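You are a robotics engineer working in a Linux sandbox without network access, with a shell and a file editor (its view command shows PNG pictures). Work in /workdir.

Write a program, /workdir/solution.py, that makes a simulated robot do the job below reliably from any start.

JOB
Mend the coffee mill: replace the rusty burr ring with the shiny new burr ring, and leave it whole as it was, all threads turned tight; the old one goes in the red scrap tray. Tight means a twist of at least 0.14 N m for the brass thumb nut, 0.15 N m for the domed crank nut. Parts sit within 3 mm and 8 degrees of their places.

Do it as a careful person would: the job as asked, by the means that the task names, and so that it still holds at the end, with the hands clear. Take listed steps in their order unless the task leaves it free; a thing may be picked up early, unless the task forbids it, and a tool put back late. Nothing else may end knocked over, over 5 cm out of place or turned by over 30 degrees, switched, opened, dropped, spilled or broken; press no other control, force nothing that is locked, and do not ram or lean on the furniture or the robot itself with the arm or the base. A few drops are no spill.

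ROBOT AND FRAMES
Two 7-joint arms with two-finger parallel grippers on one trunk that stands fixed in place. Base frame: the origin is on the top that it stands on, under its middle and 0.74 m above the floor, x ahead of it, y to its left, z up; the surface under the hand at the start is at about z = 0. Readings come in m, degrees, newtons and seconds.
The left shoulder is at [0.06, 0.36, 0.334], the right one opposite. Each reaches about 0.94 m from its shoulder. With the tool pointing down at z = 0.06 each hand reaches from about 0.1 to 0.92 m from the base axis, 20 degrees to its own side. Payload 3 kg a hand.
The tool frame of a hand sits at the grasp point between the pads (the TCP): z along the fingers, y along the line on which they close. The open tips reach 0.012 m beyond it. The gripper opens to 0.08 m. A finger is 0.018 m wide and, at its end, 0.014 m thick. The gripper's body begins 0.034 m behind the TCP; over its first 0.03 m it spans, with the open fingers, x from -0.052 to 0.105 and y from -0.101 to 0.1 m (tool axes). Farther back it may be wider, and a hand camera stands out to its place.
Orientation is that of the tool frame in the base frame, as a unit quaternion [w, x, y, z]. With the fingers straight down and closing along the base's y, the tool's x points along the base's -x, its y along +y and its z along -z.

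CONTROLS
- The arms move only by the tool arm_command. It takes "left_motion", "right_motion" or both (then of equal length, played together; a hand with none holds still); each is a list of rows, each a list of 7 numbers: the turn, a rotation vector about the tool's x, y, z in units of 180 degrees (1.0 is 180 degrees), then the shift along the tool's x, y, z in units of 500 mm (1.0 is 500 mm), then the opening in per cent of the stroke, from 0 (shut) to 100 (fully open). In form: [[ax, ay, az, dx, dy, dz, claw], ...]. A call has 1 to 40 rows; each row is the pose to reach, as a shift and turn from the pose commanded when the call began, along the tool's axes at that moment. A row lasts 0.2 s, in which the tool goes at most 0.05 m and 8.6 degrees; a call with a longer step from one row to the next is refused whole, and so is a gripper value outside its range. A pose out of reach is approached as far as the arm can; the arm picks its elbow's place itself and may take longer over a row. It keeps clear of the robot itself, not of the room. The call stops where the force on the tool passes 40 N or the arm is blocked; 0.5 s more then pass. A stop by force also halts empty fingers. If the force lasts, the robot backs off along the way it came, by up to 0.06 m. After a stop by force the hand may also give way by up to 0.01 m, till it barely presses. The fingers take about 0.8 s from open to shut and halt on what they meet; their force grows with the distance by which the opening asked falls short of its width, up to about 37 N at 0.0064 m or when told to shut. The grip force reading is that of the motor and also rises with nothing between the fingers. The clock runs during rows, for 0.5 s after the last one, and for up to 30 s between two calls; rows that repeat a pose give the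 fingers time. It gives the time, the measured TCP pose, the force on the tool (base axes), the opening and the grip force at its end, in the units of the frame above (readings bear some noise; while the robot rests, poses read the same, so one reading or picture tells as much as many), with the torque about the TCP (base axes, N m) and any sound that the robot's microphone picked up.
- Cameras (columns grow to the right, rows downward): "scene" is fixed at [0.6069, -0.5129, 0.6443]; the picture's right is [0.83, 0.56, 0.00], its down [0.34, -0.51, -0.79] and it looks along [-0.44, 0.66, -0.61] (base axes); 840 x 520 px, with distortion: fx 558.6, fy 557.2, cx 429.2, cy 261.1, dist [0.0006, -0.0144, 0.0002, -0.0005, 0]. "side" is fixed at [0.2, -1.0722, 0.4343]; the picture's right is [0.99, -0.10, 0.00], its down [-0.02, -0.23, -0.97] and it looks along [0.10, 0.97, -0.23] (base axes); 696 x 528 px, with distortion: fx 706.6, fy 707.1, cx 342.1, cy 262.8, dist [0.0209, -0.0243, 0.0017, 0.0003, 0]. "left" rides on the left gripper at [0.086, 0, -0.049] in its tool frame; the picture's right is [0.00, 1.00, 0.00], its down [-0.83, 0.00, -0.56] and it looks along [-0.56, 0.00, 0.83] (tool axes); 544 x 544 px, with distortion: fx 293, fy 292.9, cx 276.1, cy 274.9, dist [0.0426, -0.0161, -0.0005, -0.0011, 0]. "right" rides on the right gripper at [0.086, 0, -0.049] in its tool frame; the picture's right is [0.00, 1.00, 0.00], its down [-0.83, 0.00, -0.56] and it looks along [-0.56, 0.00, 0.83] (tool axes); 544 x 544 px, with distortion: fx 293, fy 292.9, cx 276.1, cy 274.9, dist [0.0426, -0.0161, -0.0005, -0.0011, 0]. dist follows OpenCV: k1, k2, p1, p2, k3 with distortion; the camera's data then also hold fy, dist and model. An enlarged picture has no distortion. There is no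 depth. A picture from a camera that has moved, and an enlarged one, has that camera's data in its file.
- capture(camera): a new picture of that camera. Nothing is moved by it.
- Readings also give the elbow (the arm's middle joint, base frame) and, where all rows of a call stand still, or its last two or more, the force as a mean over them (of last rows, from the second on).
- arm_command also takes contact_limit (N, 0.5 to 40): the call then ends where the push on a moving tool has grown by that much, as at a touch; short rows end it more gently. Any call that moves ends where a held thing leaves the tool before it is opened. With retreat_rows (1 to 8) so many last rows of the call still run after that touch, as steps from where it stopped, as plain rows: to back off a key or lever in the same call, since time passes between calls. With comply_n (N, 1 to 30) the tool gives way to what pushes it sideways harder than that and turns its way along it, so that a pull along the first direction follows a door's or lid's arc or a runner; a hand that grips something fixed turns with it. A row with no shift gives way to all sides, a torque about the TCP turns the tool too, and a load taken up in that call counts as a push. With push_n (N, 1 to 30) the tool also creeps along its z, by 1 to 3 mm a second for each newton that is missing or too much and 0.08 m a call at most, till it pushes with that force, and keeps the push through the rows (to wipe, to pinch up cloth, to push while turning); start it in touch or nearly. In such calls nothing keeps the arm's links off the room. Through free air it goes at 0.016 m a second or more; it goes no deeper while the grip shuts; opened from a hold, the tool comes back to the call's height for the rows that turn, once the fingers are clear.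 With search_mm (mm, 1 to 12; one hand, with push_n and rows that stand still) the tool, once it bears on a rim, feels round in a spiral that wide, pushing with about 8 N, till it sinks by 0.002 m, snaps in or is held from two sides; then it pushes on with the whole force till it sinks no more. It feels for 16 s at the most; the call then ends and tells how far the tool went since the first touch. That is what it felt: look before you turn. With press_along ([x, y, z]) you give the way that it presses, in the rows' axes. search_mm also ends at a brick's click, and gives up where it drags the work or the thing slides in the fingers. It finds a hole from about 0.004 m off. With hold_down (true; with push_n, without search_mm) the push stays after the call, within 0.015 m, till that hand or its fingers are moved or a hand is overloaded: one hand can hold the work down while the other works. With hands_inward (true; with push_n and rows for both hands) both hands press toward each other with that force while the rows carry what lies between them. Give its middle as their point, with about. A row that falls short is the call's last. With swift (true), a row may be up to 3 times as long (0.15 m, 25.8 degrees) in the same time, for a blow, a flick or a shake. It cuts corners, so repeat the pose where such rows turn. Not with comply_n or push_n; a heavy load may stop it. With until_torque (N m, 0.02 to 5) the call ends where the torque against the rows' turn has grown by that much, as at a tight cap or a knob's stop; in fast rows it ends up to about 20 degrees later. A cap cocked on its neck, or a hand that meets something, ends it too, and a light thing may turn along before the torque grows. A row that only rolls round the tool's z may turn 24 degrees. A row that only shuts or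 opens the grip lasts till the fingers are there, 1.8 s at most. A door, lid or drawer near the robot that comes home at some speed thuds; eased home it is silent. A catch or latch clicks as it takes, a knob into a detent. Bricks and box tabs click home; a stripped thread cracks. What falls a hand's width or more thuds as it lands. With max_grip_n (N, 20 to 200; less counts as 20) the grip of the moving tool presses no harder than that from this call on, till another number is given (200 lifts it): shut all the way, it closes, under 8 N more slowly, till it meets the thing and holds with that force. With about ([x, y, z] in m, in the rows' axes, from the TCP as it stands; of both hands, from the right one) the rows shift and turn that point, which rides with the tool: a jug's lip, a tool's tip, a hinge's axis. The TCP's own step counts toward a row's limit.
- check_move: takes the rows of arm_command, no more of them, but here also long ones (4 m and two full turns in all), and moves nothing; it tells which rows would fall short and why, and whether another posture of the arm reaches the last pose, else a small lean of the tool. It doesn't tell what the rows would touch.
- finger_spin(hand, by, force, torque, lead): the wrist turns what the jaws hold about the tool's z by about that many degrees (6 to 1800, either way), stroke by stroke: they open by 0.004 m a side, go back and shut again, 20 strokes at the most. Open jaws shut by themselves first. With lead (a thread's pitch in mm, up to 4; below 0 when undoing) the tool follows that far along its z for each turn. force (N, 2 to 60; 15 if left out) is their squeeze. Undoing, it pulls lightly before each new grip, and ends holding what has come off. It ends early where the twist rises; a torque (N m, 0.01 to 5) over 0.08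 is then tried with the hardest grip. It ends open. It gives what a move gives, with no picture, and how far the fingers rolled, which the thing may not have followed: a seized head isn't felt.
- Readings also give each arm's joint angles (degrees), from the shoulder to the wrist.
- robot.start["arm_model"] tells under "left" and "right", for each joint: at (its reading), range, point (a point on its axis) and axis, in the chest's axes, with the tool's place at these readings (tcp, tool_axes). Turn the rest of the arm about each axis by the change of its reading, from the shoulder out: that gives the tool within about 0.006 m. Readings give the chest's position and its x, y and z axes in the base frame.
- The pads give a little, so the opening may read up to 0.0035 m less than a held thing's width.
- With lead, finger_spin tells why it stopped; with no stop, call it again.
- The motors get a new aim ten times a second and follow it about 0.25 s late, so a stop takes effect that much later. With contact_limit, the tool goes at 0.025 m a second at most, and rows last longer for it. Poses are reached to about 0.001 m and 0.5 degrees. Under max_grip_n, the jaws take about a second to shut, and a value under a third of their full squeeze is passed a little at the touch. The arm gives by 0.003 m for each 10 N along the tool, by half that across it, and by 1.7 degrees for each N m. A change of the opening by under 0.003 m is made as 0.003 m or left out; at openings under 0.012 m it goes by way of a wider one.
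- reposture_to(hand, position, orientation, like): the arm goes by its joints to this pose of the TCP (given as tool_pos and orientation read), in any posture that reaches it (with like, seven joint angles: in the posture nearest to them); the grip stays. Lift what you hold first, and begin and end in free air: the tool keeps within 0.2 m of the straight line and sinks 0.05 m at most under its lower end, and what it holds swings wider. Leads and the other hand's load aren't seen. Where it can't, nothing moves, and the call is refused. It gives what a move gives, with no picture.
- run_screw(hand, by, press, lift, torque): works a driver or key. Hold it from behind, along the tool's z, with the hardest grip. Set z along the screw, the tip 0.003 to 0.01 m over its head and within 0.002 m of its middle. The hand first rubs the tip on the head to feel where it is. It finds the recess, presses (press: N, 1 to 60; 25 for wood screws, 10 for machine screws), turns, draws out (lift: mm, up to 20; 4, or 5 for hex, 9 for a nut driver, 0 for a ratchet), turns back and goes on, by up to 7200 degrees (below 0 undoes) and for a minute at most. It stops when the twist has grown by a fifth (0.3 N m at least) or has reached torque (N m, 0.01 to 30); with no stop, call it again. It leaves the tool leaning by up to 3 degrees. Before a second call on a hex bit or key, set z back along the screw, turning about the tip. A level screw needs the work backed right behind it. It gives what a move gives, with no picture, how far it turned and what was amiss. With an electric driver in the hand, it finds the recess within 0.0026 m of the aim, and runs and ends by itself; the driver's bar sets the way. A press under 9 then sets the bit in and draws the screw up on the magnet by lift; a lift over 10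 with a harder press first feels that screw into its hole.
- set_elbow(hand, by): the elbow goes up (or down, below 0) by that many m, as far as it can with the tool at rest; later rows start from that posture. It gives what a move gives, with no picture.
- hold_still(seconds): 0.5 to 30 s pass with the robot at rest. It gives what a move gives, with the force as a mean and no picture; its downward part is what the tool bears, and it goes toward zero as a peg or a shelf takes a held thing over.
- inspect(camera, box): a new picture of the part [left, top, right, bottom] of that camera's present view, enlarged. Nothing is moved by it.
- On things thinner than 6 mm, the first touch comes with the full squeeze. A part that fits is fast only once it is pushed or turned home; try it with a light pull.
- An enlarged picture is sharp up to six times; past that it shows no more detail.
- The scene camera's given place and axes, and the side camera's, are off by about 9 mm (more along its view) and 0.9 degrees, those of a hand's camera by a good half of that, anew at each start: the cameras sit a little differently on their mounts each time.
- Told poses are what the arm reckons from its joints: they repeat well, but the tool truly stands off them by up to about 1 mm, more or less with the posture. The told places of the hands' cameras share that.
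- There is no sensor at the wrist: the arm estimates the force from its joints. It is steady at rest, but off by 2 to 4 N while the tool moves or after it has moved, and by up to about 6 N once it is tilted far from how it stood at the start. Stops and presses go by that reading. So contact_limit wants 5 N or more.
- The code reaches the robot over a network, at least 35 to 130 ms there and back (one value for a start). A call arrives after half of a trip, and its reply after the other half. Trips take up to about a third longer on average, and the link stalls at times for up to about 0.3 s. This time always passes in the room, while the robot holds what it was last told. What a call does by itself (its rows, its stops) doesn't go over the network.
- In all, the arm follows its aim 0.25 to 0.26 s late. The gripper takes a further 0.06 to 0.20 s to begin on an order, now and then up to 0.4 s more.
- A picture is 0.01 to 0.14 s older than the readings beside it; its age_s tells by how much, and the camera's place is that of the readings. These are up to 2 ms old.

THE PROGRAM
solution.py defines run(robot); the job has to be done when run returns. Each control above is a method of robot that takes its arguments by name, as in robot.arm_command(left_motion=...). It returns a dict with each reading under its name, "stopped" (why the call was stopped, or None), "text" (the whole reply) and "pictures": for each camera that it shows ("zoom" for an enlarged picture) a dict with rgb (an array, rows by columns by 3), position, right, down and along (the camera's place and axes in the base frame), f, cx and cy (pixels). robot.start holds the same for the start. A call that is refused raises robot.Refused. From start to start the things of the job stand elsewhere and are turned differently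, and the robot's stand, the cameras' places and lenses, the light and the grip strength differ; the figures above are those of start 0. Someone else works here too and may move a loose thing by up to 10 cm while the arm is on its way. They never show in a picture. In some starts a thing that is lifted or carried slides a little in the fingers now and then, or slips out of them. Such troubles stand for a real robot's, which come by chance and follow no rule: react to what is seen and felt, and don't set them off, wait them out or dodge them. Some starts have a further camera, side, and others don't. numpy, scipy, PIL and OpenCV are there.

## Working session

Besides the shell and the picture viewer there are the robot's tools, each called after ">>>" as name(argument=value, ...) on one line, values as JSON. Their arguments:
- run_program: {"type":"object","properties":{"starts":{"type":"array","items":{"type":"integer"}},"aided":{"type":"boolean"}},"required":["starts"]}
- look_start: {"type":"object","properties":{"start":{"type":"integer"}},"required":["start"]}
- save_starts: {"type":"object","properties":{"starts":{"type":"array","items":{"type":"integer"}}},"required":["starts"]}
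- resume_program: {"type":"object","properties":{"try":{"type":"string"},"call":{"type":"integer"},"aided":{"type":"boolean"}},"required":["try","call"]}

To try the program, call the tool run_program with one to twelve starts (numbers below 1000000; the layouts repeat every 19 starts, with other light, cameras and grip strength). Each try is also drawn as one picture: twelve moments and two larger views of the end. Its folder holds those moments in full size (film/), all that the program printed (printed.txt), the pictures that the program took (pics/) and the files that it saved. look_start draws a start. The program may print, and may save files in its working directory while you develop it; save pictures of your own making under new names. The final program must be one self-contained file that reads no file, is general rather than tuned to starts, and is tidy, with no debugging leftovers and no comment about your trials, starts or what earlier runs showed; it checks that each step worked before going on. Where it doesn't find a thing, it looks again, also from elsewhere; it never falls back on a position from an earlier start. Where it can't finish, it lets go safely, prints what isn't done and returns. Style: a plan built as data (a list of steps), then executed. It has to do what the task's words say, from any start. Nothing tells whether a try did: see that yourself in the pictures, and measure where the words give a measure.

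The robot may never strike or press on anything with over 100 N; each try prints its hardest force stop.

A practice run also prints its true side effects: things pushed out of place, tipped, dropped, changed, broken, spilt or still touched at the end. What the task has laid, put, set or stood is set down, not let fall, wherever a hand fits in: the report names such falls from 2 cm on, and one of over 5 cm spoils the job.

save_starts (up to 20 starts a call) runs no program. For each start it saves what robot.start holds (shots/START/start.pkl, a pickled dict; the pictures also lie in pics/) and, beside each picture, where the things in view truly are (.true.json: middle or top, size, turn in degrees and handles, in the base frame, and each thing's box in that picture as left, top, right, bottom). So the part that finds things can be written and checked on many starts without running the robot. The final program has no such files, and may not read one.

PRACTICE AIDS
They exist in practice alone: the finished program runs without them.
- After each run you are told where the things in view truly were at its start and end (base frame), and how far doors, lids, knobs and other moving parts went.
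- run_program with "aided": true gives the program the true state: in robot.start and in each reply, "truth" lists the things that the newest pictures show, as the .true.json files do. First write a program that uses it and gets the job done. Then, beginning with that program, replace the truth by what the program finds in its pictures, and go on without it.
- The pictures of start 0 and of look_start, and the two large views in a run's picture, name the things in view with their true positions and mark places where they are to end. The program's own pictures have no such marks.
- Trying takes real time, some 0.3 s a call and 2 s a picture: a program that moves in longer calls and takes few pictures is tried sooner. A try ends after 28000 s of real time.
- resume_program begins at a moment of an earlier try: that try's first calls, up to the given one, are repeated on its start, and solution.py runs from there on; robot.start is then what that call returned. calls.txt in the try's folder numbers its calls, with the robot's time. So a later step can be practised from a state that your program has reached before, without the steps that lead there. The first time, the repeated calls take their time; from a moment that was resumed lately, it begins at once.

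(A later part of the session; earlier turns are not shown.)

```bash
cd /workdir; sed -n 1,330p dev/a9_mender.py
```

```text
# ---------------------------------------------------------------- handling the parts

# (drawback, turn of the hand for a second look) and (drawback, sideways shift at the top of the way in)
SIDE_LOOKS = ((0, 60), (0.02, -60), (0.3, 0))
SLANTS = [(1 + reach, reach * heading(way)) for reach in (0.09, 0.18) for way in range(0, 360, 45)]
TILTS = (-24, -12, 0, 15, 30, 42)
OVER_SPINDLE = 0.2
STROKE_GAP, RELEASE_GAP, APPROACH_GAP = 0.009, 0.014, 0.018
TABLE_MIDDLE = vec(0.33, -0.02)
TWIST_MARGIN = 1.3
AWKWARD = 0.3
# For a part in the fingers: how far a picture may shift and turn it, and how much of that is taken for noise (the yaw's in m at its rim)
JUST_GRIPPED = np.array([[0.002, 0.0005, 0.001, 0.01, 0.15, 0.03], [0.0015, 1, 0.002, 1, 0.025, 1]])
CARRIED = np.array([[0, 0.0005, 0.004, 0.01, 0.15, 0.03], [0, 1, 0, 1, 0.04, 0.0015]])

# How the hand meets a seat: the part's pose there, its grip, the poses to look from and the sweep of a stroke
Visit = namedtuple('Visit', 'seat grip looks sweep')


def upright(pose):
    return pose.tilt > 170


def table_options(place, spins, grips):
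    """Ways to a loose part at a place; the choice is (spin, grip, looks)."""
    options = []
    for grip in grips:
        for spin in spins if grip.fits else (0,):
            down = place.spun(spin) @ grip.hold
            top, hover = down.at_height(TRAVEL_HEIGHT), down.raised(HOVER)
            for drawback, side in SIDE_LOOKS if upright(down) else [(0.1, 0)]:
                looks = [hover.spun(side)] * bool(side) + [hover]
                options.append((drawback + grip.drawback, [top.spun(side), *looks, down, top], (spin, grip, looks)))
            options += [(drawback + grip.drawback, [top.shifted(slant), hover, down], (spin, grip, [hover]))
                        for drawback, slant in SLANTS * (not on_mill(down.p))]
    return options


def above_seat(part, down):
    """The tool pose over `down` at which a part is clear of the mill."""
    return down.at_height(max(OVER_SPINDLE, down.p[2] + part.kind.entry + 0.01))


def attitude(part, inside):
    """The most upright pose in which a hand that holds a part like this can put it on the table."""
    poses = [part.laid(R) for R in [np.eye(3)] + [tool(0 * UP, 0, tilt).R @ inside.R for tilt in TILTS]]
    return min(poses, key=lambda pose: pose.tilt + 360 * (not clears_ground(pose @ inside.inv())))


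def makeshift_grips(part):
    """Grips on a part as it lies, good for carrying it only; from the best of them it can be stood up."""
    pose, (_, handle, point), grips = part.pose, part.kind.fallen, []
    shape, handle, point = part.kind.shape.placed(pose), pose.out(handle.corners), pose.out(point)
    ground = shape.corners[:, 2].min()
    point[2] = max(point[2] + 0.004, ground + 0.016, handle[:, 2].max() - 0.022)
    yaws = (bearing(pose.R[:, 2]) if 20 < pose.tilt < 160 else pose.yaw) + np.arange(0, 360, 15)
    across = np.array([(handle - point) @ heading(yaw + 90) for yaw in yaws])
    widths = np.ptp(across, axis=1)
    steady = (widths < np.minimum(np.roll(widths, 1), np.roll(widths, -1)) + 0.0005) & (widths < 0.068)
    for i, tilt in product(np.flatnonzero(steady), (0, 42) if settled(pose) else TILTS):
        down = tool(point + (across[i].min() + widths[i] / 2) * heading(yaws[i] + 90), yaws[i], tilt)
        balls = hand_balls(widths[i] + APPROACH_GAP)
        if clears_ground(down, ground) and (shape.distance(down.out(balls[:, :3])) > balls[:, 3]).all():
            left = attitude(part, down.inv() @ pose).tilt
            grips.append(Grip(pose.inv() @ down, widths[i], 0.1 + 0.4 * (left > 30) + left / 300, False))
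    return grips


def widest_opening(grips):
    return min(max((grip.width for grip in grips), default=0) + APPROACH_GAP, FULL_OPENING)


class Handler(Finder):
    """Takes parts up, turns nuts and puts parts down."""

    def mill_options(self, part, grips, undoing, sweep=0):
        """Ways to a part's seat; the choice is a visit with the seat in the mill's frame."""
        mill, thread, options = self.scene.mill.pose, part.kind.thread, []
        turns = [(spin, sweep) for spin in part.kind.spins]
        if thread:
            turns = [(low, high - low) if undoing else (high, low - high) for low, high in thread.sectors]
        widest = max(abs(sweep) for _, sweep in turns)
        for (spin, sweep), grip in product(turns, grips):
            seat = (part.seat @ part.askew).spun(spin)
            down = mill @ seat.raised(thread.floor if thread else 0) @ grip.hold
            top, over = above_seat(part, down), Pose(mill.p + TRAVEL_HEIGHT * UP, down.R)
            way_out = [pose.spun(sweep) for pose in [down] + [top, over] * undoing]
            cramped = 0.9 * (1 - abs(sweep) / widest) + 0.8 * (abs(sweep) < 30) if thread else 0
            for drawback, side in SIDE_LOOKS if upright(down) else [(0, 0)]:
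                looks = [over.spun(side)] * bool(side) + [over]
                options.append((drawback + grip.drawback + cramped, [*looks, top, down, *way_out], Visit(seat, grip, looks, sweep)))
        return options

    def visit(self, part, grips, undoing, sweep=0):
        """Measures where the mill is, and goes over a part's seat."""
        mill = self.scene.mill
        try:
            visit = self.begin(self.mill_options(part, grips, undoing, sweep), grips[0].width, [mill]).choice
        except NoWay:
            self.scene.awkward_yaws.append(mill.pose.yaw)
            raise
        self.measure(mill, visit.looks)
        visit = visit._replace(seat=mill.pose @ visit.seat)
        if self.load:
            self.check_load()
        hold = self.load.inside.inv() if self.load else visit.grip.hold
        self.arm.insist(self.arm.go(above_seat(part, visit.seat @ hold)))
        return visit

    # ---- the fingers

    def holds(self, grip):
        width = self.arm.width
        return abs(width - grip.width) < 0.003 if grip.fits else 0.6 * grip.width < width < grip.width + 0.008

    def insist_on_load(self):
        if not self.holds(self.load.grip):
            raise Trouble(f'the {self.load.part.name} is not held as it was')

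    def close_on(self, part, grip, pose):
        """Goes down round a part that has this pose and shuts the fingers on it."""
        arm, down = self.arm, pose @ grip.hold
        opening = grip.width + (STROKE_GAP if part.fitted and part.kind.thread else APPROACH_GAP)
        arm.insist(arm.go(down.at_height(max(arm.aim.p[2], down.p[2])), opening))
        arm.insist(arm.go(down.raised(min(HOVER, arm.aim.p[2] - down.p[2]))))
        arm.insist(arm.go(down, shift=0.005, rest=1, contact_limit=12))
        arm.insist(arm.grip(0))
        if not self.holds(grip):
            part.known = False
            raise Trouble(f'the fingers missed the {part.name}')

    def take_up(self, part, grip, pose):
        """Notes that the part, which has this pose, is now in the fingers."""
        inside = Pose((self.arm.pose.inv() @ pose).p, grip.hold.inv().R)
        inside.p[1] = grip.hold.inv().p[1]
        part.pose, part.fitted, part.rise, part.askew, part.met = None, False, 0.0, SQUARELY, True
        self.load = Load(part, grip, inside, inside)
        self.check_load(JUST_GRIPPED)

    def check_load(self, play=CARRIED):
        """Looks at the held part, and allows for how it has slid or tipped in the fingers."""
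        arm, (part, grip, inside, seen), (freedom, noise) = self.arm, self.load, play
        self.insist_on_load()
        view = arm.look((arm.pose @ inside).out(part.middle), 1.7 * part.radius + 0.03)
        pivot = standing(view.tool.p, bearing(view.tool.R[:, 1]) - 90)
        level = pivot.inv() @ view.tool
        shape, things = part.kind.shape.placed(level @ seen), self.scene.bulk()
        starts = [pivot.nudged([0, 0, -sunk, 0, tip, 0])
                  for sunk in np.arange(-0.001, 0.016, 0.002) for tip in ((-0.09, 0, 0.09) if part.radius > 0.04 else (0,))]
        found, support = max((match([view], shape, start, freedom, 0.003, things) for start in starts),
                             key=lambda fit: fit[1] - 8 * abs(fit[0].p[2] - pivot.p[2]))
        change = pivot.inv() @ found
        if support > GOOD_MATCH:
            twist, noise = np.r_[change.p, rotvec(change.R)], np.r_[noise[:5], noise[5] / part.radius]
            sure = SQUARELY.nudged(twist * np.maximum(1 - noise ** 2 / (twist ** 2 + 1e-12), 0))
            self.load = Load(part, grip, level.inv() @ sure @ level @ inside, level.inv() @ change @ level @ seen)

    def distrust_grip(self):
        """Marks the present grip as good for carrying only."""
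        self.load = self.load._replace(grip=self.load.grip._replace(width=self.arm.width, fits=False))

    def shortfall(self, pose):
        """How far above a pose the held part stands."""
        return (self.arm.pose @ self.load.inside).p[2] - pose.p[2]

    def lower(self, pose):
        """Lowers the held part slowly to a pose, or till it bears on something."""
        arm, goal = self.arm, (pose @ self.load.inside.inv()).raised(-0.001)
        for limit in (9, 12):
            arm.go(goal, shift=0.0018, rest=1, contact_limit=limit)
            self.insist_on_load()
            if not arm.stopped or self.shortfall(pose) < 0.0015 or arm.force[2] > 7:
                break

    def let_go(self, gap):
        (part, grip, inside, _), self.load = self.load, None
        part.pose, part.known, part.astray = self.arm.pose @ inside, grip.fits, not grip.fits
        self.arm.grip(max(grip.width, self.arm.width) + gap)

    # ---- threads

    def on_axis(self, nut, start):
        """Where a stroke begins: on the axis that the hand is aimed along now, at the nut's present height."""
        return start.raised(nut.lift).shifted((self.arm.aim.p - start.p) * [1, 1, 0])

    def stroke(self, nut, now, start, steps):
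        """Rows that open the fingers, go back to start, shut, and turn the nut by these steps."""
        gap, begin = nut.kind.grips[0].width + STROKE_GAP, self.on_axis(nut, start)
        nut.rise = float(np.clip(nut.rise + PITCH * sum(steps) / 360, 0, THREAD_LENGTH))
        return ([(pose, gap) for pose in [now] + between(now, begin, ROW_SHIFT, ROW_ROLL)] +
                [(begin.spun(angle), 0) for angle in np.cumsum([0] + steps)])

    def play_strokes(self, nut, rows):
        """Runs strokes, and gives way to the nut if it draws the hand sideways."""
        arm = self.arm
        if not (arm.play(rows) and self.holds(nut.kind.grips[0])):
            self.scene.awkward_yaws.append(self.scene.mill.pose.yaw)
            raise Trouble(f'the fingers lost the {nut.name}')
        drawn = (arm.pose.p - arm.aim.p) * [1, 1, 0]
        if np.linalg.norm(drawn) > 0.0015:
            arm.insist(arm.go(arm.aim.shifted(0.6 * drawn)))

    def spin(self, nut, start, sweep, turns):
        """Turns a free-running nut, stroke by stroke, and ends holding it."""
        arm, count = self.arm, int(np.ceil(abs(sweep) / ROW_ROLL))
        strokes, per_call = int(np.ceil(360 * turns / abs(sweep))), MAX_ROWS // (2 * count + 3)
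        for first in range(0, strokes, per_call):
            rows = []
            for _ in range(min(per_call, strokes - first)):
                rows += self.stroke(nut, rows[-1][0] if rows else arm.aim, start, [sweep / count] * count + [0])
            self.play_strokes(nut, rows)

    def unscrew(self, nut, start, sweep):
        """Undoes a nut till a light pull lifts it."""
        arm = self.arm
        for turns in [(THREAD_LENGTH - nut.rise) / PITCH + 0.6] + [0.7] * 4:
            self.spin(nut, start, sweep, turns)
            held = arm.aim
            arm.insist(arm.go(held.raised(0.004), shift=0.001, rest=2))
            if arm.sag > -0.002 and arm.force[2] > -7:
                return arm.insist(arm.go(held, rest=1))
            arm.insist(arm.go(held, shift=0.002))
        raise Trouble(f'the {nut.name} does not come off')

    def tighten(self, nut, start, sweep):
        """A slow stroke at the full squeeze, in which the pads slip once the nut is tight."""
        self.play_strokes(nut, self.stroke(nut, self.arm.aim, start, [-4.0] * int(min(abs(sweep), 44) / 4)))

    def screw_down(self, nut, start, sweep):
        """Runs a nut down its thread and tightens it till it withstands more than the twist that is asked for."""
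        arm, gap = self.arm, nut.kind.grips[0].width + STROKE_GAP
        arm.insist(arm.go(start.raised(nut.lift)))
        self.spin(nut, start, sweep, max(nut.rise / PITCH - 0.1, 0))
        for tries in range(12):
            for _ in range(2 if tries else 1):
                self.tighten(nut, start, sweep)
            middle = self.on_axis(nut, start).spun(np.clip(sweep / 2, -22, 0))
            arm.insist(arm.grip(gap) and arm.go(middle))
            tight = arm.resists(TWIST_MARGIN * nut.kind.thread.twist) or tries > 7 and 'no room' in (arm.stopped or '')
            arm.insist(arm.grip(gap) and arm.go(middle))
            if tight:
                self.tighten(nut, start, 20)
                return arm.insist(arm.grip(gap) and arm.go(self.on_axis(nut, start)))
        raise Trouble(f'the {nut.name} does not get tight')

    # ---- off the mill and onto it

    def take_off(self, part):
        arm = self.arm
        seat, grip, _, sweep = self.visit(part, part.kind.grips, True)
        self.close_on(part, grip, seat.raised(part.lift))
        if part.kind.thread:
            self.unscrew(part, seat @ grip.hold, sweep)
            seat = seat.shifted((arm.aim.p - seat.p) * [1, 1, 0])
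        self.take_up(part, grip, seat.spun(sweep).raised(part.rise))
        arm.insist(arm.go(arm.aim.raised(0.016), shift=0.002, contact_limit=14))
        arm.insist(arm.go(arm.aim.at_height(above_seat(part, seat @ grip.hold).p[2]), shift=0.008))

    def usable_grips(self, part):
        """The grips in which a part can be brought to its seat, each with its drawback there."""
        scene, grips = self.scene, []
        for grip in [grip for grip in part.kind.grips if grip.hold not in part.spurned] or part.kind.grips:
            routes = self.planner.routes(self.mill_options(part, [grip], False), hand_balls(grip.width),
                                         scene.bulk(part), scene.bulk(part, scene.mill))
            grips += [grip._replace(drawback=min(2 - route.merit, 0.7)) for route in routes[:1]]
        return grips or part.kind.grips

    def work_in(self, rest):
        """Brings the held part down to a pose; if it catches, it is felt in, or aimed afresh where it has turned in the fingers."""
        arm, play = self.arm, self.load.part.kind.play
        self.lower(rest)
        for tries_left in range(4, -1, -1):
            aimed = self.load.inside
            if self.shortfall(rest) > 0.0015:
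                arm.go(arm.aim, rest=4)
                self.check_load()
            if self.shortfall(rest) < play or not tries_left:
                return self.shortfall(rest) < play
            if abs(wrap((arm.pose @ aimed).yaw - (arm.pose @ self.load.inside).yaw)) > 0.7 and not self.load.part.kind.thread:
                clear = self.shortfall(rest) + 0.004
                arm.insist(arm.go(arm.aim.raised(0.004), shift=0.002) and arm.go(rest.raised(clear) @ self.load.inside.inv(), shift=0.002))
                self.lower(rest)
            else:
                arm.feel_in()

    def insert(self, part):
        """Lowers the held part onto its seat, or a nut onto the start of its thread, and lets go of it."""
        arm = self.arm
        try:
            visit = self.visit(part, [self.load.grip], False)
        except NoWay:
            part.spurned.append(self.load.grip.hold)
            self.distrust_grip()
            raise
        rise = THREAD_LENGTH if part.kind.thread else 0
        rest = visit.seat.raised(rise)
        goal = rest @ self.load.inside.inv()
        arm.insist(arm.go(goal.raised(part.kind.entry - rise), shift=0.02))
        if not self.work_in(rest):
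            arm.insist(arm.go(arm.aim.at_height(goal.p[2] + part.kind.entry + 0.01), shift=0.003, contact_limit=14))
            self.distrust_grip()
            raise Trouble(f'the {part.name} does not go home')
        self.let_go(STROKE_GAP if part.kind.thread else 0.016)
        part.fitted, part.rise = True, rise
        return visit._replace(seat=visit.seat.shifted((part.pose.p - rest.p) * [1, 1, 0]))

    def confirm(self, part, looks):
        """Makes sure by pictures that a part sits in its place on the mill, and gives its pose against its seat."""
        scene, mill = self.scene, self.scene.mill
        self.rise()
        views = self.views_from(looks, partial(self.look_at, mill)) + [self.look_at(part)]
        mill.pose, _ = self.wider_match(mill, views[:-1], [mill.pose], 0.006)
        seat, others = mill.pose @ part.seat, scene.shape(mill, [part]).placed(mill.pose)
        freedom = ON_SEAT * [1, 1, 1, 1, 1, bool(part.kind.period)]
        starts = [seat.raised(rise).spun(spin) for rise in (0, 0.004, 0.008, 0.014)
                  for spin in ((-10, -5, 0, 5, 10) if part.kind is CRANK_KIND else (0,))]
        pose, support = max((match(views, part.kind.shape, start, freedom, 0.003, others) for start in starts),
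                            key=lambda fit: fit[1] - 15 * min(abs(fit[0].p[2] - seat.p[2]), 0.006))
        if support < GOOD_MATCH:
            part.pose, part.fitted, part.known, part.astray = seat, False, False, True
            raise Trouble(f'the {part.name} is not on its seat')
        part.note_perch(seat.inv() @ pose)
        if part.rise:
            raise Trouble(f'the {part.name} is not right down')
        return seat.inv() @ pose

    # ---- off the table and onto it
```

```bash
cd /workdir; sed -n 330,650p dev/a9_mender.py
```

```text
    def ease_of_taking(self, part, grips, planner=None):
        return self.ease(table_options(part.pose, part.kind.spins, grips), widest_opening(grips), [part], planner)

    def pick_up(self, part, grips):
        arm = self.arm
        spin, grip, looks = self.begin(table_options(part.pose, part.kind.spins, grips), widest_opening(grips), [part]).choice
        arm.insist(arm.grip(grip.width + APPROACH_GAP))
        self.measure(part, looks)
        if not grip.fits:
            grip = min(makeshift_grips(part), key=lambda other: (part.pose @ other.hold).angle_to(arm.aim), default=None)
            if not grip or (part.pose @ grip.hold).angle_to(arm.aim) > 18:
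                raise Trouble(f'the {part.name} does not lie as it seemed to')
        self.close_on(part, grip, part.pose.spun(spin))
        self.take_up(part, grip, part.pose.spun(spin))
        arm.insist(arm.go(arm.aim.raised(0.03), shift=0.01))

    def free_places(self, part):
        """Places on the bare table, handy for the arm and away from its edge and from other things, best first."""
        scene, cells = self.scene, np.dstack([PLAN_GRID, np.full(self.bare.shape, 0.015)])[::3, ::3]
        room = cv2.distanceTransform(self.bare.astype(np.uint8), cv2.DIST_L2, 5)[::3, ::3] * CELL
        off_robot = (self.planner.body + self.planner.own_pedestal + BACK_WALL).distance(cells)
        room, off_edge = np.minimum(room, off_robot - 0.08), np.minimum(inland(self.bare)[::3, ::3], off_robot)
        for thing in scene.loose:
            margin = 0.05 if thing in (scene.mill, scene.leaflet) or thing.kind is RING_KIND else 0.01
            room = np.minimum(room, solid(thing.pose.out(thing.kind.shape.corners)).distance(cells) - margin)
        hopper = scene.things['hopper']
        for kept in self.free_places(hopper)[:1] if hopper.fitted and part is not hopper else []:
            room = np.minimum(room, np.linalg.norm(cells - kept, axis=2) - hopper.radius - 0.01)
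        reach = np.linalg.norm((cells - self.right.chain.shoulder)[..., :2], axis=2)
        merit = (np.minimum(room - part.radius, 0.035) - 0.25 * np.maximum(np.abs(reach - 0.53) - 0.11, 0) -
                 0.2 * np.maximum(0.2 - off_edge, 0) - 0.06 * np.linalg.norm(cells - TABLE_MIDDLE, axis=2) - (room < part.radius - 0.02))
        places = []
        while len(places) < 8 and merit.max() > -0.5:
            places.append(cells[np.unravel_index(merit.argmax(), merit.shape)] * [1, 1, 0])
            merit[np.linalg.norm(cells - places[-1], axis=2) < 0.05] = -1
        return places

    def placings(self, places, step=0.05):
        """Options for putting the held part down with its middle at one of these points, each a step worse than the last."""
        part, grip, inside, _ = self.load
        laid, options = part.laid(np.eye(3)) if grip.fits else attitude(part, inside), []
        for (rank, point), yaw in product(enumerate(places), range(0, 360, 30)):
            place = standing(point, yaw) @ laid
            down = place @ inside.inv()
            handy = abs(wrap(down.yaw + 180 - bearing(point - self.arm.chain.shoulder) - 30))
            options += [(drawback + step * rank + 0.001 * handy,
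                         [down.at_height(TRAVEL_HEIGHT).shifted(slant), down.raised(HOVER), down.raised(0.003)], place)
                        for drawback, slant in [(0, 0 * UP)] + SLANTS * (rank == 0)]
        return options

    def set_down(self, options, tray=None):
        """Puts the held part down at the best of some (drawback, path, place) options, and sees how it stands."""
        arm, (part, grip, _, _) = self.arm, self.load
        _, path, _, place = self.begin(options, grip.width + RELEASE_GAP)
        if tray:
            self.measure(tray, [path[0].toward(path[1], 0.4)])
        self.check_load()
        goal = place @ self.load.inside.inv()
        arm.insist(arm.go(goal.raised(HOVER)))
        if arm.go(goal.raised(0.018), shift=0.005, contact_limit=10):
            self.lower(place.raised(0.001))
        if self.shortfall(place) > 0.003:
            self.check_load()
            self.lower(place.raised(0.001))
        if self.shortfall(place) > (0.006 if grip.fits else 0.025):
            self.bare &= np.linalg.norm(PLAN_GRID - place.p[:2], axis=2) > 0.02
            self.distrust_grip()
            raise Trouble(f'something is in the way under the {part.name}')
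        self.let_go(RELEASE_GAP)
        if grip.fits:
            part.pose = standing(part.pose.p, part.pose.yaw).at_height(place.p[2])
            self.measure(part, [arm.aim.raised(HOVER)])
        else:
            self.find(part)

    def park(self):
        """Puts the held part on the table; a ring is turned so that it can be taken again in a grip that fits the mill."""
        part, grip = self.load.part, self.load.grip
        options = self.placings(self.free_places(part))
        if part.kind is RING_KIND and not grip.fits and self.arm is self.right:
            things, grips = self.scene.bulk(), self.usable_grips(part)
            balls, ranked = hand_balls(widest_opening(grips)), []
            for drawback, path, place in [option for option in options if option[0] < 0.3]:
                ways = [way for way in table_options(righted(place), part.kind.spins, grips) if way[0] < 1]
                ranked += [(drawback - route.merit, path, place) for route in self.planner.routes(ways, balls, things, things)[:1]]
            options += ranked
        self.set_down(options)

    def hand_over(self):
        """Puts down what is held in a makeshift way or by the left hand, and makes the right arm the working one."""
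        if self.load and (self.arm is self.left or not self.load.grip.fits):
            self.park()
        if self.arm is self.left:
            self.change_arms()

    def shift(self, part):
        """Moves a part to a handy place and stands it more upright, with the left hand if the right can hardly get at it."""
        grips = makeshift_grips(part) + [grip._replace(drawback=0) for grip in part.kind.grips if settled(part.pose)]
        part.shifts += 1
        ease = self.ease_of_taking(part, grips)
        rival = self.ease_of_taking(part, grips, Planner(self.idle.chain)) if ease <= AWKWARD else HOPELESS
        if rival > HOPELESS and (ease == HOPELESS or (rival > ease) == bool(part.shifts % 2)):
            self.change_arms()
            if self.arm.mount is NOMINAL_MOUNT:
                self.calibrate()
        self.pick_up(part, grips)
        self.park()
        self.hand_over()

    def fetch(self, part, grips):
        """Takes a part in one of these grips from wherever and however it lies, unless it turns out to be on the mill."""
        for _ in range(5):
            if not part.known:
                self.find(part)
            if part.fitted:
                return
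            if settled(part.pose) and self.ease_of_taking(part, grips) > (AWKWARD if part.shifts < 3 else HOPELESS):
                return self.pick_up(part, grips)
            self.shift(part)
        raise Trouble(f'the {part.name} can not be taken')


# ---------------------------------------------------------------- the steps of the job

SQUARE, AS_IT_STOOD, CREEP = 2.5, 15, 10
HANDY_MILL, COST_OF_TURNING = 1.0, 0.4


class Mender(Handler):
    """Each step goes on from whatever state its part is in, so that it can be tried again."""

    def get_ready(self):
        """Sees to it that the right arm is at work, that the mill's place is known and that no fallen part lies on it."""
        self.hand_over()
        if self.scene.first_yaw is not None and not self.scene.mill.known:
            self.find(self.scene.mill)
        for part in self.scene.parts:
            fallen = part.known and not part.fitted and not self.load and on_mill(part.pose.p)
            if fallen and part.shifts < 4 and self.ease_of_taking(part, makeshift_grips(part)) > AWKWARD:
                self.shift(part)

    def lay_aside(self, part):
        self.make_handy(part)
        if not (part.fitted or part.known or self.load):
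            self.find(part)
        if part.fitted:
            self.take_off(part)
        if self.load:
            self.park()

    def scrap(self, part):
        scene = self.scene
        if not (self.load and scene.tray.known):
            self.find(scene.tray)
        if not (part.fitted or self.load):
            self.find(part)
            if scene.in_tray(part.pose.out(part.middle)):
                return
            self.fetch(part, part.kind.grips)
        if part.fitted:
            self.take_off(part)
        self.set_down(self.placings([scene.tray.pose.out(vec(x, 0, TRAY_FLOOR)) for x in (0, 0.02, -0.02)], 0.6), scene.tray)

    def refit(self, part):
        thread = part.kind.thread
        self.make_handy(part)
        if not (part.fitted or self.load):
            self.fetch(part, self.usable_grips(part))
        if part.fitted and part.rise and not thread:
            self.take_off(part)
        if self.load:
            visit = self.insert(part)
        else:
            visit = self.visit(part, part.kind.grips, False)
            if thread:
                self.close_on(part, visit.grip, visit.seat.raised(part.lift))
        if thread:
            self.screw_down(part, visit.seat @ visit.grip.hold, visit.sweep)
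        self.confirm(part, visit.looks[::-1])

    def square_up(self, crank, lead=0.0):
        """Turns the crank by its knob to the middle of its play on the spindle, or `lead` degrees past that."""
        arm, mill, options = self.arm, self.scene.mill, []
        for grip, (drawback, side) in product(KNOB_GRIPS, SIDE_LOOKS):
            down = mill.pose @ crank.seat @ grip.hold
            looks = [Pose(mill.pose.p + TRAVEL_HEIGHT * UP, down.R).spun(spin) for spin in (side, 0)]
            options.append((drawback + grip.drawback, [*looks, down.at_height(TRAVEL_HEIGHT), down], (grip, looks)))
        grip, looks = self.begin(options, widest_opening(KNOB_GRIPS), [mill]).choice
        for _ in range(3):
            yaw = self.confirm(crank, looks).yaw
            if abs(yaw - lead) < SQUARE:
                return
            self.close_on(crank, grip, mill.pose @ crank.seat.spun(yaw))
            arm.insist(arm.go(mill.pose @ crank.seat.spun(lead) @ grip.hold, shift=0.001, rest=2))
            arm.insist(arm.grip(grip.width + APPROACH_GAP))
        raise Trouble(f'the {crank.name} does not stay square')

    def turn_mill(self, sweep):
        """Turns the whole mill on the table by its hopper; the hand has to turn farther, as the pads creep on the cup."""
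        arm, mill, hopper, creep = self.arm, self.scene.mill, self.scene.things['hopper'], np.copysign(CREEP, sweep)
        seat, grip, _, sweep = self.visit(hopper, hopper.kind.grips, True, sweep + creep)
        self.close_on(hopper, grip, seat)
        start = arm.aim
        done = arm.play([(pose, 0) for pose in between(start, start.spun(sweep), ROW_SHIFT, 4)])
        mill.pose, mill.known = mill.pose.spun(arm.pose.yaw - start.yaw - creep), False
        arm.insist(done and arm.grip(FULL_OPENING))
        self.find(mill)

    def ease_if_turned(self, sweep):
        """The merit of the worst way to the thumb nuts and the ring, were the mill turned by so much."""
        scene, mill = self.scene, self.scene.mill
        now, sides = mill.pose, np.concatenate([layer(rim(0.136, 0.136), z) for z in (0.005, 0.045, PLATE_TOP)])
        swept = np.array([now.spun(angle).out(sides) for angle in np.linspace(0, sweep, 10)])
        if sweep and self.in_the_way(mill).distance(swept).min() < 0.008:
            return HOPELESS
        mill.pose = now.spun(sweep)
        merits = [self.ease(self.mill_options(part, part.kind.grips, True), part.kind.grips[0].width, [mill])
                  for part in scene.parts if part.kind is THUMB_NUT_KIND or part.kind is RING_KIND]
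        mill.pose = now
        return min(merits) - 0.5 * sum(abs(wrap(now.yaw + sweep - yaw)) < 15 for yaw in scene.awkward_yaws)

    def make_handy(self, part):
        """Ahead of the work on a thumb nut, turns the mill if the hand has too little room as it stands."""
        for _ in range(3 if part.kind is THUMB_NUT_KIND and not self.load else 0):
            merits = {0: self.ease_if_turned(0)}
            if merits[0] < HANDY_MILL:
                merits.update({sweep: self.ease_if_turned(sweep) - COST_OF_TURNING - 0.001 * abs(sweep)
                               for sweep in range(-90, 91, 15) if sweep})
            sweep = max(merits, key=merits.get)
            if not sweep:
                return
            self.turn_mill(sweep)

    def turn_back(self):
        for _ in range(4):
            sweep = wrap(self.scene.first_yaw - self.scene.mill.pose.yaw)
            if abs(sweep) < AS_IT_STOOD:
                return
            self.turn_mill(sweep)
        raise Trouble('the mill does not turn')

    # ---- when a step has gone wrong

    def recover(self):
        """Finds out whether the fingers still hold their load, gets the hand up and looks at what stood near it."""
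        arm, low = self.arm, self.arm.pose.p[2] < 0.13
        if self.load:
            arm.grip(0)
            part, grip, inside, _ = self.load
            if arm.width < 0.6 * grip.width:
                part.pose, part.known, part.astray, self.load = arm.pose @ inside, False, True, None
            elif not self.holds(grip):
                self.distrust_grip()
        if not self.load and arm.width > 0.002:
            arm.grip(arm.width + STROKE_GAP)
        near = [thing for thing in self.scene.loose if low and thing.met and level_gap(thing.pose.p, arm.pose.p) < 0.15]
        arm.go(arm.aim.raised(0.02), shift=0.004)
        with suppress(Trouble):
            self.rise()
        for thing in near:
            with suppress(Trouble):
                self.find(thing)

    def withdraw(self):
        """Puts down what the fingers hold and lifts the hand clear."""
        for _ in range(4):
            try:
                if self.load:
                    self.park()
                return self.rise(0.36)
            except (Trouble, self.arm.robot.Refused):
                self.recover()


# ---------------------------------------------------------------- the plan

PLAN = [
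    ('find the things', Mender.survey, None),
    ('take off the', Mender.lay_aside, 'domed nut'),
    ('take off the', Mender.lay_aside, 'crank'),
    ('take off the', Mender.lay_aside, 'first thumb nut'),
    ('take off the', Mender.lay_aside, 'second thumb nut'),
    ('take off the', Mender.lay_aside, 'hopper'),
    ('scrap the', Mender.scrap, 'rusty burr ring'),
    ('fit the', Mender.refit, 'new burr ring'),
    ('fit the', Mender.refit, 'hopper'),
    ('screw on the', Mender.refit, 'first thumb nut'),
    ('screw on the', Mender.refit, 'second thumb nut'),
    ('stand the mill as it stood', Mender.turn_back, None),
    ('fit the', Mender.refit, 'crank'),
    ('screw on the', Mender.refit, 'domed nut'),
    ('turn back the', partial(Mender.square_up, lead=3), 'crank'),
    ('tighten the', Mender.refit, 'domed nut'),
    ('square up the', Mender.square_up, 'crank'),
    ('check on the', Mender.scrap, 'rusty burr ring'),
]
ATTEMPTS = 8


def run(robot):
    mender = Mender(robot)
    for index, (words, action, name) in enumerate(PLAN):
        for _ in range(ATTEMPTS):
            try:
                mender.get_ready()
                action(mender, *[mender.scene.things[name]] if name else [])
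                break
            except (Trouble, robot.Refused) as trouble:
                print(f'{words} {name or ""}: {trouble}')
                mender.recover()
        else:
            mender.withdraw()
            print('Not done:', '; '.join(f'{words} {name or ""}' for words, _, name in PLAN[index:]))
            return
    mender.withdraw()
    print('The mill is mended.')
```

```bash
cd /workdir; cat dev/a5_reach.py dev/a6_arm.py
```

```text
# ---------------------------------------------------------------- reach and clearance

class Chain:
    """Forward and inverse kinematics of one arm, for many postures at once."""

    def __init__(self, start, side):
        model = start['arm_model'][side]
        chest = Pose(start['chest position'], np.array(start['chest axes']).T)
        self.at, self.limits = np.radians(model['at']), np.radians(model['range'])
        self.points, self.axes = chest.out(model['point']), unit(np.array(model['axis']) @ chest.R.T)
        self.tcp = chest @ Pose(model['tcp'], Rotation.from_matrix(np.array(model['tool_axes']).T).as_matrix())
        self.shoulder = self.points[0]

    def forward(self, Q):
        R, t = np.tile(np.eye(3), (len(Q), 1, 1)), np.zeros((len(Q), 3))
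        points, axes = [], []
        for i, (point, axis) in enumerate(zip(self.points, self.axes)):
            points.append(R @ point + t)
            axes.append(R @ axis)
            K, a = np.cross(np.eye(3), axis), (Q[:, i] - self.at[i])[:, None, None]
            R = R @ (np.eye(3) + np.sin(a) * K + (1 - np.cos(a)) * (K @ K))
            t = points[-1] - R @ point
        return R @ self.tcp.p + t, R @ self.tcp.R, np.stack(points, 1), np.stack(axes, 1)

    def solve(self, goal, Q, rounds=25):
        """Postures near Q that reach the goal, and which of them do."""
        for _ in range(rounds):
            p, R, points, axes = self.forward(Q)
            error = np.c_[goal.p - p, 0.3 * rotvec(goal.R @ R.transpose(0, 2, 1))]
            reached = np.linalg.norm(error, axis=1) < 5e-4
            if reached.all():
                break
            J = np.concatenate([np.cross(axes, p[:, None] - points), 0.3 * axes], 2)
            step = (J @ np.linalg.solve(J.transpose(0, 2, 1) @ J + 1e-4 * np.eye(6), error[..., None]))[..., 0]
            step *= np.minimum(1, 0.5 / (np.abs(step).max(1, keepdims=True) + 1e-9))
            Q = np.clip(Q + step, self.limits[:, 0], self.limits[:, 1])
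        return Q, reached

    def seeds(self, goal):
        """Elbow-up postures with several swivels, wrist bends and rolls, as starts for solve."""
        facing = np.radians(bearing(goal.p - self.shoulder)) * np.sign(self.axes[0][2])
        return np.array([[facing - s, 0.3, s, 2.1, w, 0.7, r] for s in (-0.7, 0.0, 0.5, 1.0)
                         for w in (-1.6, 0.0, 1.6) for r in (-2.9, -0.8, 1.3)])

    def slack(self, Q):
        """Degrees left to the nearest joint limit, or to the stretched elbow."""
        left = np.degrees(np.minimum(Q - self.limits[:, 0], self.limits[:, 1] - Q).min(1))
        return np.minimum(left, np.degrees(Q[:, 3]) - STRETCHED)

    def balls(self, Q):
        """Centres of the balls (radii LINK_RADII) that stand for the links from the upper arm to the wrist."""
        p, R, points, axes = self.forward(Q)
        shoulder, upper, elbow, wrist = points[:, 0], points[:, 2], points[:, 3], points[:, 4]
        back = -R[:, :, 2]
        bend = elbow + unit(np.cross(axes[:, 3], axes[:, 4])) * 0.0825
        bend = wrist + axes[:, 4] * ((bend - wrist) * axes[:, 4]).sum(1, keepdims=True)
        return np.stack([0.5 * (shoulder + upper), upper, elbow, bend, 0.67 * bend + 0.33 * wrist,
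                         0.33 * bend + 0.67 * wrist, wrist, p + 0.24 * back, p + 0.19 * back, p + 0.14 * back], 1)


STRETCHED, KEEP_OUT_MARGIN = 33, 0.024
LINK_RADII = np.array([0.07, 0.08, 0.1, 0.075, 0.065, 0.075, 0.085, 0.055, 0.055, 0.048])
MAST = (lathe((0.047, 0), (0.047, 0.1), sides=12) + prism(oblong(0.162, 0.05), 0.085, 0.118).at(-0.009, 0) +
        rod(vec(0, 0, 0.1), vec(-0.16, 0, 1.0), 0.022))
PEDESTAL = (prism(oblong(0.16, 0.19), 0, 0.08).at(-0.08, 0) + lathe((0.095, 0), (0.09, 0.06), (0.07, 0.15), sides=12) +
            lathe((0.07, 0.15), (0.07, 0.4), sides=12))
KEEP_OUT = PEDESTAL + lathe((0.083, 0.1), (0.083, 0.4), sides=12)
BACK_WALL = prism(oblong(0.4, 2.0), 0, 1.2).at(0.89, 0)


def hand_balls(width, load=Shape()):
    """The gripper, its camera and what it holds, as balls (x, y, z, radius) in the tool frame."""
    balls = [(0, y, z, 0.023) for y in np.linspace(-0.08, 0.08, 9) for z in (-0.055, -0.085)]
    balls += [(0.091, 0, -0.064, 0.021), (0.096, 0, -0.045, 0.01), (0.06, 0, -0.085, 0.01), (-0.04, 0, -0.058, 0.018), (-0.04, 0, -0.074, 0.018)]
    balls += [(0, -0.065, -0.127, 0.03), (0, 0.07, -0.118, 0.02)]
    for side in (-1, 1):
        balls += [(0, side * (width / 2 + 0.007), 0.002, 0.01), (0, side * (width / 2 + 0.016), -0.022, 0.012)]
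    for corners, _ in load.pieces:
        balls += [(*corner, 0.002) for corner in corners[::1 + len(corners) // 12]]
    return np.array(balls)


def clears_ground(pose, ground=0.0):
    """Whether the finger tips, the camera and the body of a leaning hand stay off a level surface."""
    tips = pose.out([(0.009, 0, 0.012), (-0.009, 0, 0.012)])
    body = pose.out([(0.105, 0, -0.036), (-0.052, 0, -0.034), (0, 0.1, -0.034), (0, -0.1, -0.034)])
    return tips[:, 2].min() > ground + 0.0005 and body[:, 2].min() > ground + 0.004


def between(start, goal, shift, angle):
    """Poses along the straight way from start to goal, in steps of at most shift and angle."""
    count = int(max(1, np.ceil(np.linalg.norm(goal.p - start.p) / shift), np.ceil(start.angle_to(goal) / angle - 1e-6)))
    return [start.toward(goal, (i + 1) / count) for i in range(count)]


Route = namedtuple('Route', 'merit path posture choice')
COMFORTABLE, HOPELESS = 1.87, -9.0


class Planner:
    """Finds postures in which the working arm follows a path, clear of the robot itself and of the things."""

    def __init__(self, chain):
        self.chain, self.body = chain, MAST
        self.own_pedestal = PEDESTAL.at(*chain.shoulder[:2])
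        self.pedestals = KEEP_OUT.at(*chain.shoulder[:2]) + KEEP_OUT.at(*chain.shoulder[:2] * [1, -1])

    def mind(self, idle_chain, joints):
        """Takes in how the other arm stands."""
        _, _, points, axes = idle_chain.forward(joints[None])
        shoulder, across = idle_chain.shoulder, 0.11 * axes[0, 1]
        self.body = (MAST + PEDESTAL.at(*shoulder[:2]) + rod(shoulder - across, shoulder + across, 0.07) +
                     rod(shoulder, points[0, 3], 0.07))

    def link_room(self, Q, things):
        balls = self.chain.balls(Q)
        room = np.minimum((self.body + BACK_WALL + things).distance(balls), balls[..., 2])
        room[:, 5:] = np.minimum(room[:, 5:], self.own_pedestal.distance(balls[:, 5:]))
        return (room - LINK_RADII).min(1)

    def hand_room(self, poses, balls, things):
        """The hand's least clearance from the arms' pedestals and from all else."""
        centres = np.array([pose.out(balls[:, :3]) for pose in poses])
        return [(shape.distance(centres) - balls[:, 3]).min() for shape in (self.pedestals, self.body + BACK_WALL + things)]

    def swing_room(self, start, goal, balls, things):
        """The least clearance on the way by the joints from one posture to another."""
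        Q = np.linspace(start, goal, 24)
        p, R, _, _ = self.chain.forward(Q)
        kept_off, room = self.hand_room(map(Pose, p, R), balls, things)
        return min(self.link_room(Q, things).min(), kept_off - 0.01, room, p[:, 2].min() - 0.1)

    def follow(self, path, balls, things, hand_things):
        """The merit (up to 2) of a path and the best posture to begin it in, or None."""
        poses = path[:1] + [pose for a, b in zip(path, path[1:]) for pose in between(a, b, 0.05, 24)]
        kept_off, room = self.hand_room(poses, balls, hand_things)
        if room < 0.002 or kept_off < 0.008:
            return None
        first, reached = self.chain.solve(path[0], self.chain.seeds(path[0]), 30)
        first = first[reached]
        Q, trail = first, []
        for pose in poses:
            if not len(Q):
                return None
            Q, reached = self.chain.solve(pose, Q, 8)
            kept = reached & (self.chain.slack(Q) > 2)
            first, Q, trail = first[kept], Q[kept], [step[kept] for step in trail + [Q]]
        if not len(Q):
            return None
        flat = np.concatenate(trail)
        slack = self.chain.slack(flat).reshape(len(trail), -1).min(0)
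        room = np.minimum(room, self.link_room(flat, things).reshape(len(trail), -1).min(0))
        merit = np.minimum(slack / 15, 1) + np.minimum(room / 0.025, 1) - np.abs(first[:, [2, 4]]) @ [0.35, 0.1]
        merit -= np.clip((KEEP_OUT_MARGIN - kept_off) / 0.003, 0, 2)
        best = np.where(room > 0, merit, HOPELESS).argmax()
        return (merit[best], first[best]) if room[best] > 0 else None

    def routes(self, options, balls, things, hand_things):
        """The usable ones of some (drawback, path, choice) options, best first; the search ends at a comfortable one."""
        routes = []
        for drawback, path, choice in sorted(options, key=lambda option: option[0]):
            if routes and routes[0].merit > COMFORTABLE - drawback:
                break
            followed = self.follow(path, balls, things, hand_things)
            if followed:
                routes = sorted(routes + [Route(followed[0] - drawback, path, followed[1], choice)], key=lambda route: -route.merit)
        return routes


# ---------------------------------------------------------------- driving an arm

ROW_SHIFT, ROW_TURN, ROW_ROLL, MAX_ROWS, FULL_OPENING = 0.04, 8.0, 23.9, 40, 0.08


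class Trouble(Exception):
    """A step did not go as planned."""


class NoWay(Trouble):
    """The arm can't get where it should."""


class Arm:
    """One arm: its last readings, the pose it was last told (aim), its moves and its camera."""

    def __init__(self, robot, side):
        self.robot, self.side, self.chain = robot, side, Chain(robot.start, side)
        self.note(robot.start)
        self.aim, self.opening, self.mount = self.pose, min(self.width, FULL_OPENING), NOMINAL_MOUNT
        self.lens = robot.start['pictures'][side]

    def note(self, reply):
        w, x, y, z = reply[self.side + '_orientation']
        self.pose = Pose(reply[self.side + '_tool_pos'], Rotation.from_quat([x, y, z, w]).as_matrix())
        self.joints = np.radians(reply[self.side + '_joint angles'])
        self.width = reply[self.side + '_gripper_width']
        self.force = np.array(reply[self.side + '_ft_force'])
        self.torque = np.array(reply[self.side + '_wrist_torque'])
        self.stopped = reply.get('stopped') or ('out of reach' if 'out of reach' in reply.get('text', '') else None)

    @property
    def sag(self):
        """How far the tool stands above (or below) its aim."""
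        return self.pose.p[2] - self.aim.p[2]

    def rows(self, path):
        rows, turned = [], np.zeros(3)
        for pose, opening in path:
            local = self.aim.inv() @ pose
            shortest = rotvec(local.R) / np.pi
            turned = min(shortest, shortest - 2 * unit(shortest), key=lambda way, last=turned: np.linalg.norm(way - last))
            rows.append([*turned.tolist(), *(local.p / 0.5).tolist(), float(100 * min(opening / FULL_OPENING, 1))])
        return {self.side + '_motion': rows}

    def reaches(self, poses):
        """Whether the robot says that it can pass through these poses from where it stands."""
        return 'fall short' not in self.robot.check_move(**self.rows([(pose, self.opening) for pose in poses]))['text']

    def play(self, path, **limits):
        """Runs a list of (pose, opening) and tells whether it ran to its end."""
        for first in range(0, len(path), MAX_ROWS):
            part = path[first:first + MAX_ROWS]
            self.note(self.robot.arm_command(**self.rows(part), **limits))
            self.aim, self.opening = part[-1]
            if self.stopped:
                self.aim = self.pose
                return False
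        return True

    def go(self, goal, opening=None, shift=ROW_SHIFT, rest=0, **limits):
        local = self.aim.inv() @ goal
        rolls_only = np.abs(np.r_[local.p[:2], local.R[:2, 2]]).max() < 1e-7
        poses = between(self.aim, goal, shift, ROW_ROLL if rolls_only else ROW_TURN) + [goal] * rest
        return self.play([(pose, self.opening if opening is None else opening) for pose in poses], **limits)

    def grip(self, opening):
        return self.play([(self.aim, opening)])

    def feel_in(self):
        """Presses the held thing down and feels round in a spiral till it sinks."""
        self.play([(self.aim, 0)] * 3, push_n=8, search_mm=3, press_along=(-self.aim.R[2]).tolist())
        self.aim = self.pose

    def resists(self, twist):
        """Whether the nut between the fingers withstands this twist (N m) in the way that tightens it."""
        self.note(self.robot.finger_spin(hand=self.side, by=12, force=60, torque=twist, lead=1000 * PITCH))
        self.aim = self.pose
        return 'torque asked' in (self.stopped or '')

    def swing(self, goal, joints):
        """Goes by the joints to a pose in free air; tells whether the robot agreed to."""
        x, y, z, w = Rotation.from_matrix(goal.R).as_quat().tolist()
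        try:
            self.note(self.robot.reposture_to(hand=self.side, position=goal.p.tolist(), orientation=[w, x, y, z],
                                              like=np.degrees(joints).tolist()))
        except self.robot.Refused:
            return False
        self.aim = self.pose if self.stopped else goal
        return True

    def fold(self, degrees):
        """Goes to these joint angles; tells whether the robot agreed to."""
        p, R, _, _ = self.chain.forward(np.radians([degrees]))
        return self.swing(Pose(p[0], R[0]), np.radians(degrees))

    def insist(self, done):
        if not done:
            raise Trouble(f'the {self.side} arm was stopped: {self.stopped}')

    def look(self, point=None, size=0.0, load=Shape()):
        """A picture of `size` m round a point, or of all that the camera sees; the load may hide some of it."""
        side = len(self.lens['rgb'])
        middle, half = np.full(2, side / 2), side / 2
        if point is not None:
            x, y, depth = (self.pose @ self.mount).into(point)
            half = np.clip(self.lens['f'] * size / 2 / max(depth, 0.02), side / 12, half)
            middle = [self.lens['cx'], self.lens['cy']] + self.lens['f'] * np.array([x, y]) / max(depth, 0.02)
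        left, top = np.clip(middle - half, 0, side - 2 * half).astype(int).tolist()
        box = [left, top, left + int(2 * half), top + int(2 * half)]
        picture = self.robot.inspect(camera=self.side, box=box)['pictures']['zoom']
        return View(picture, finger_shape(self.width) + load, self.mount)
```

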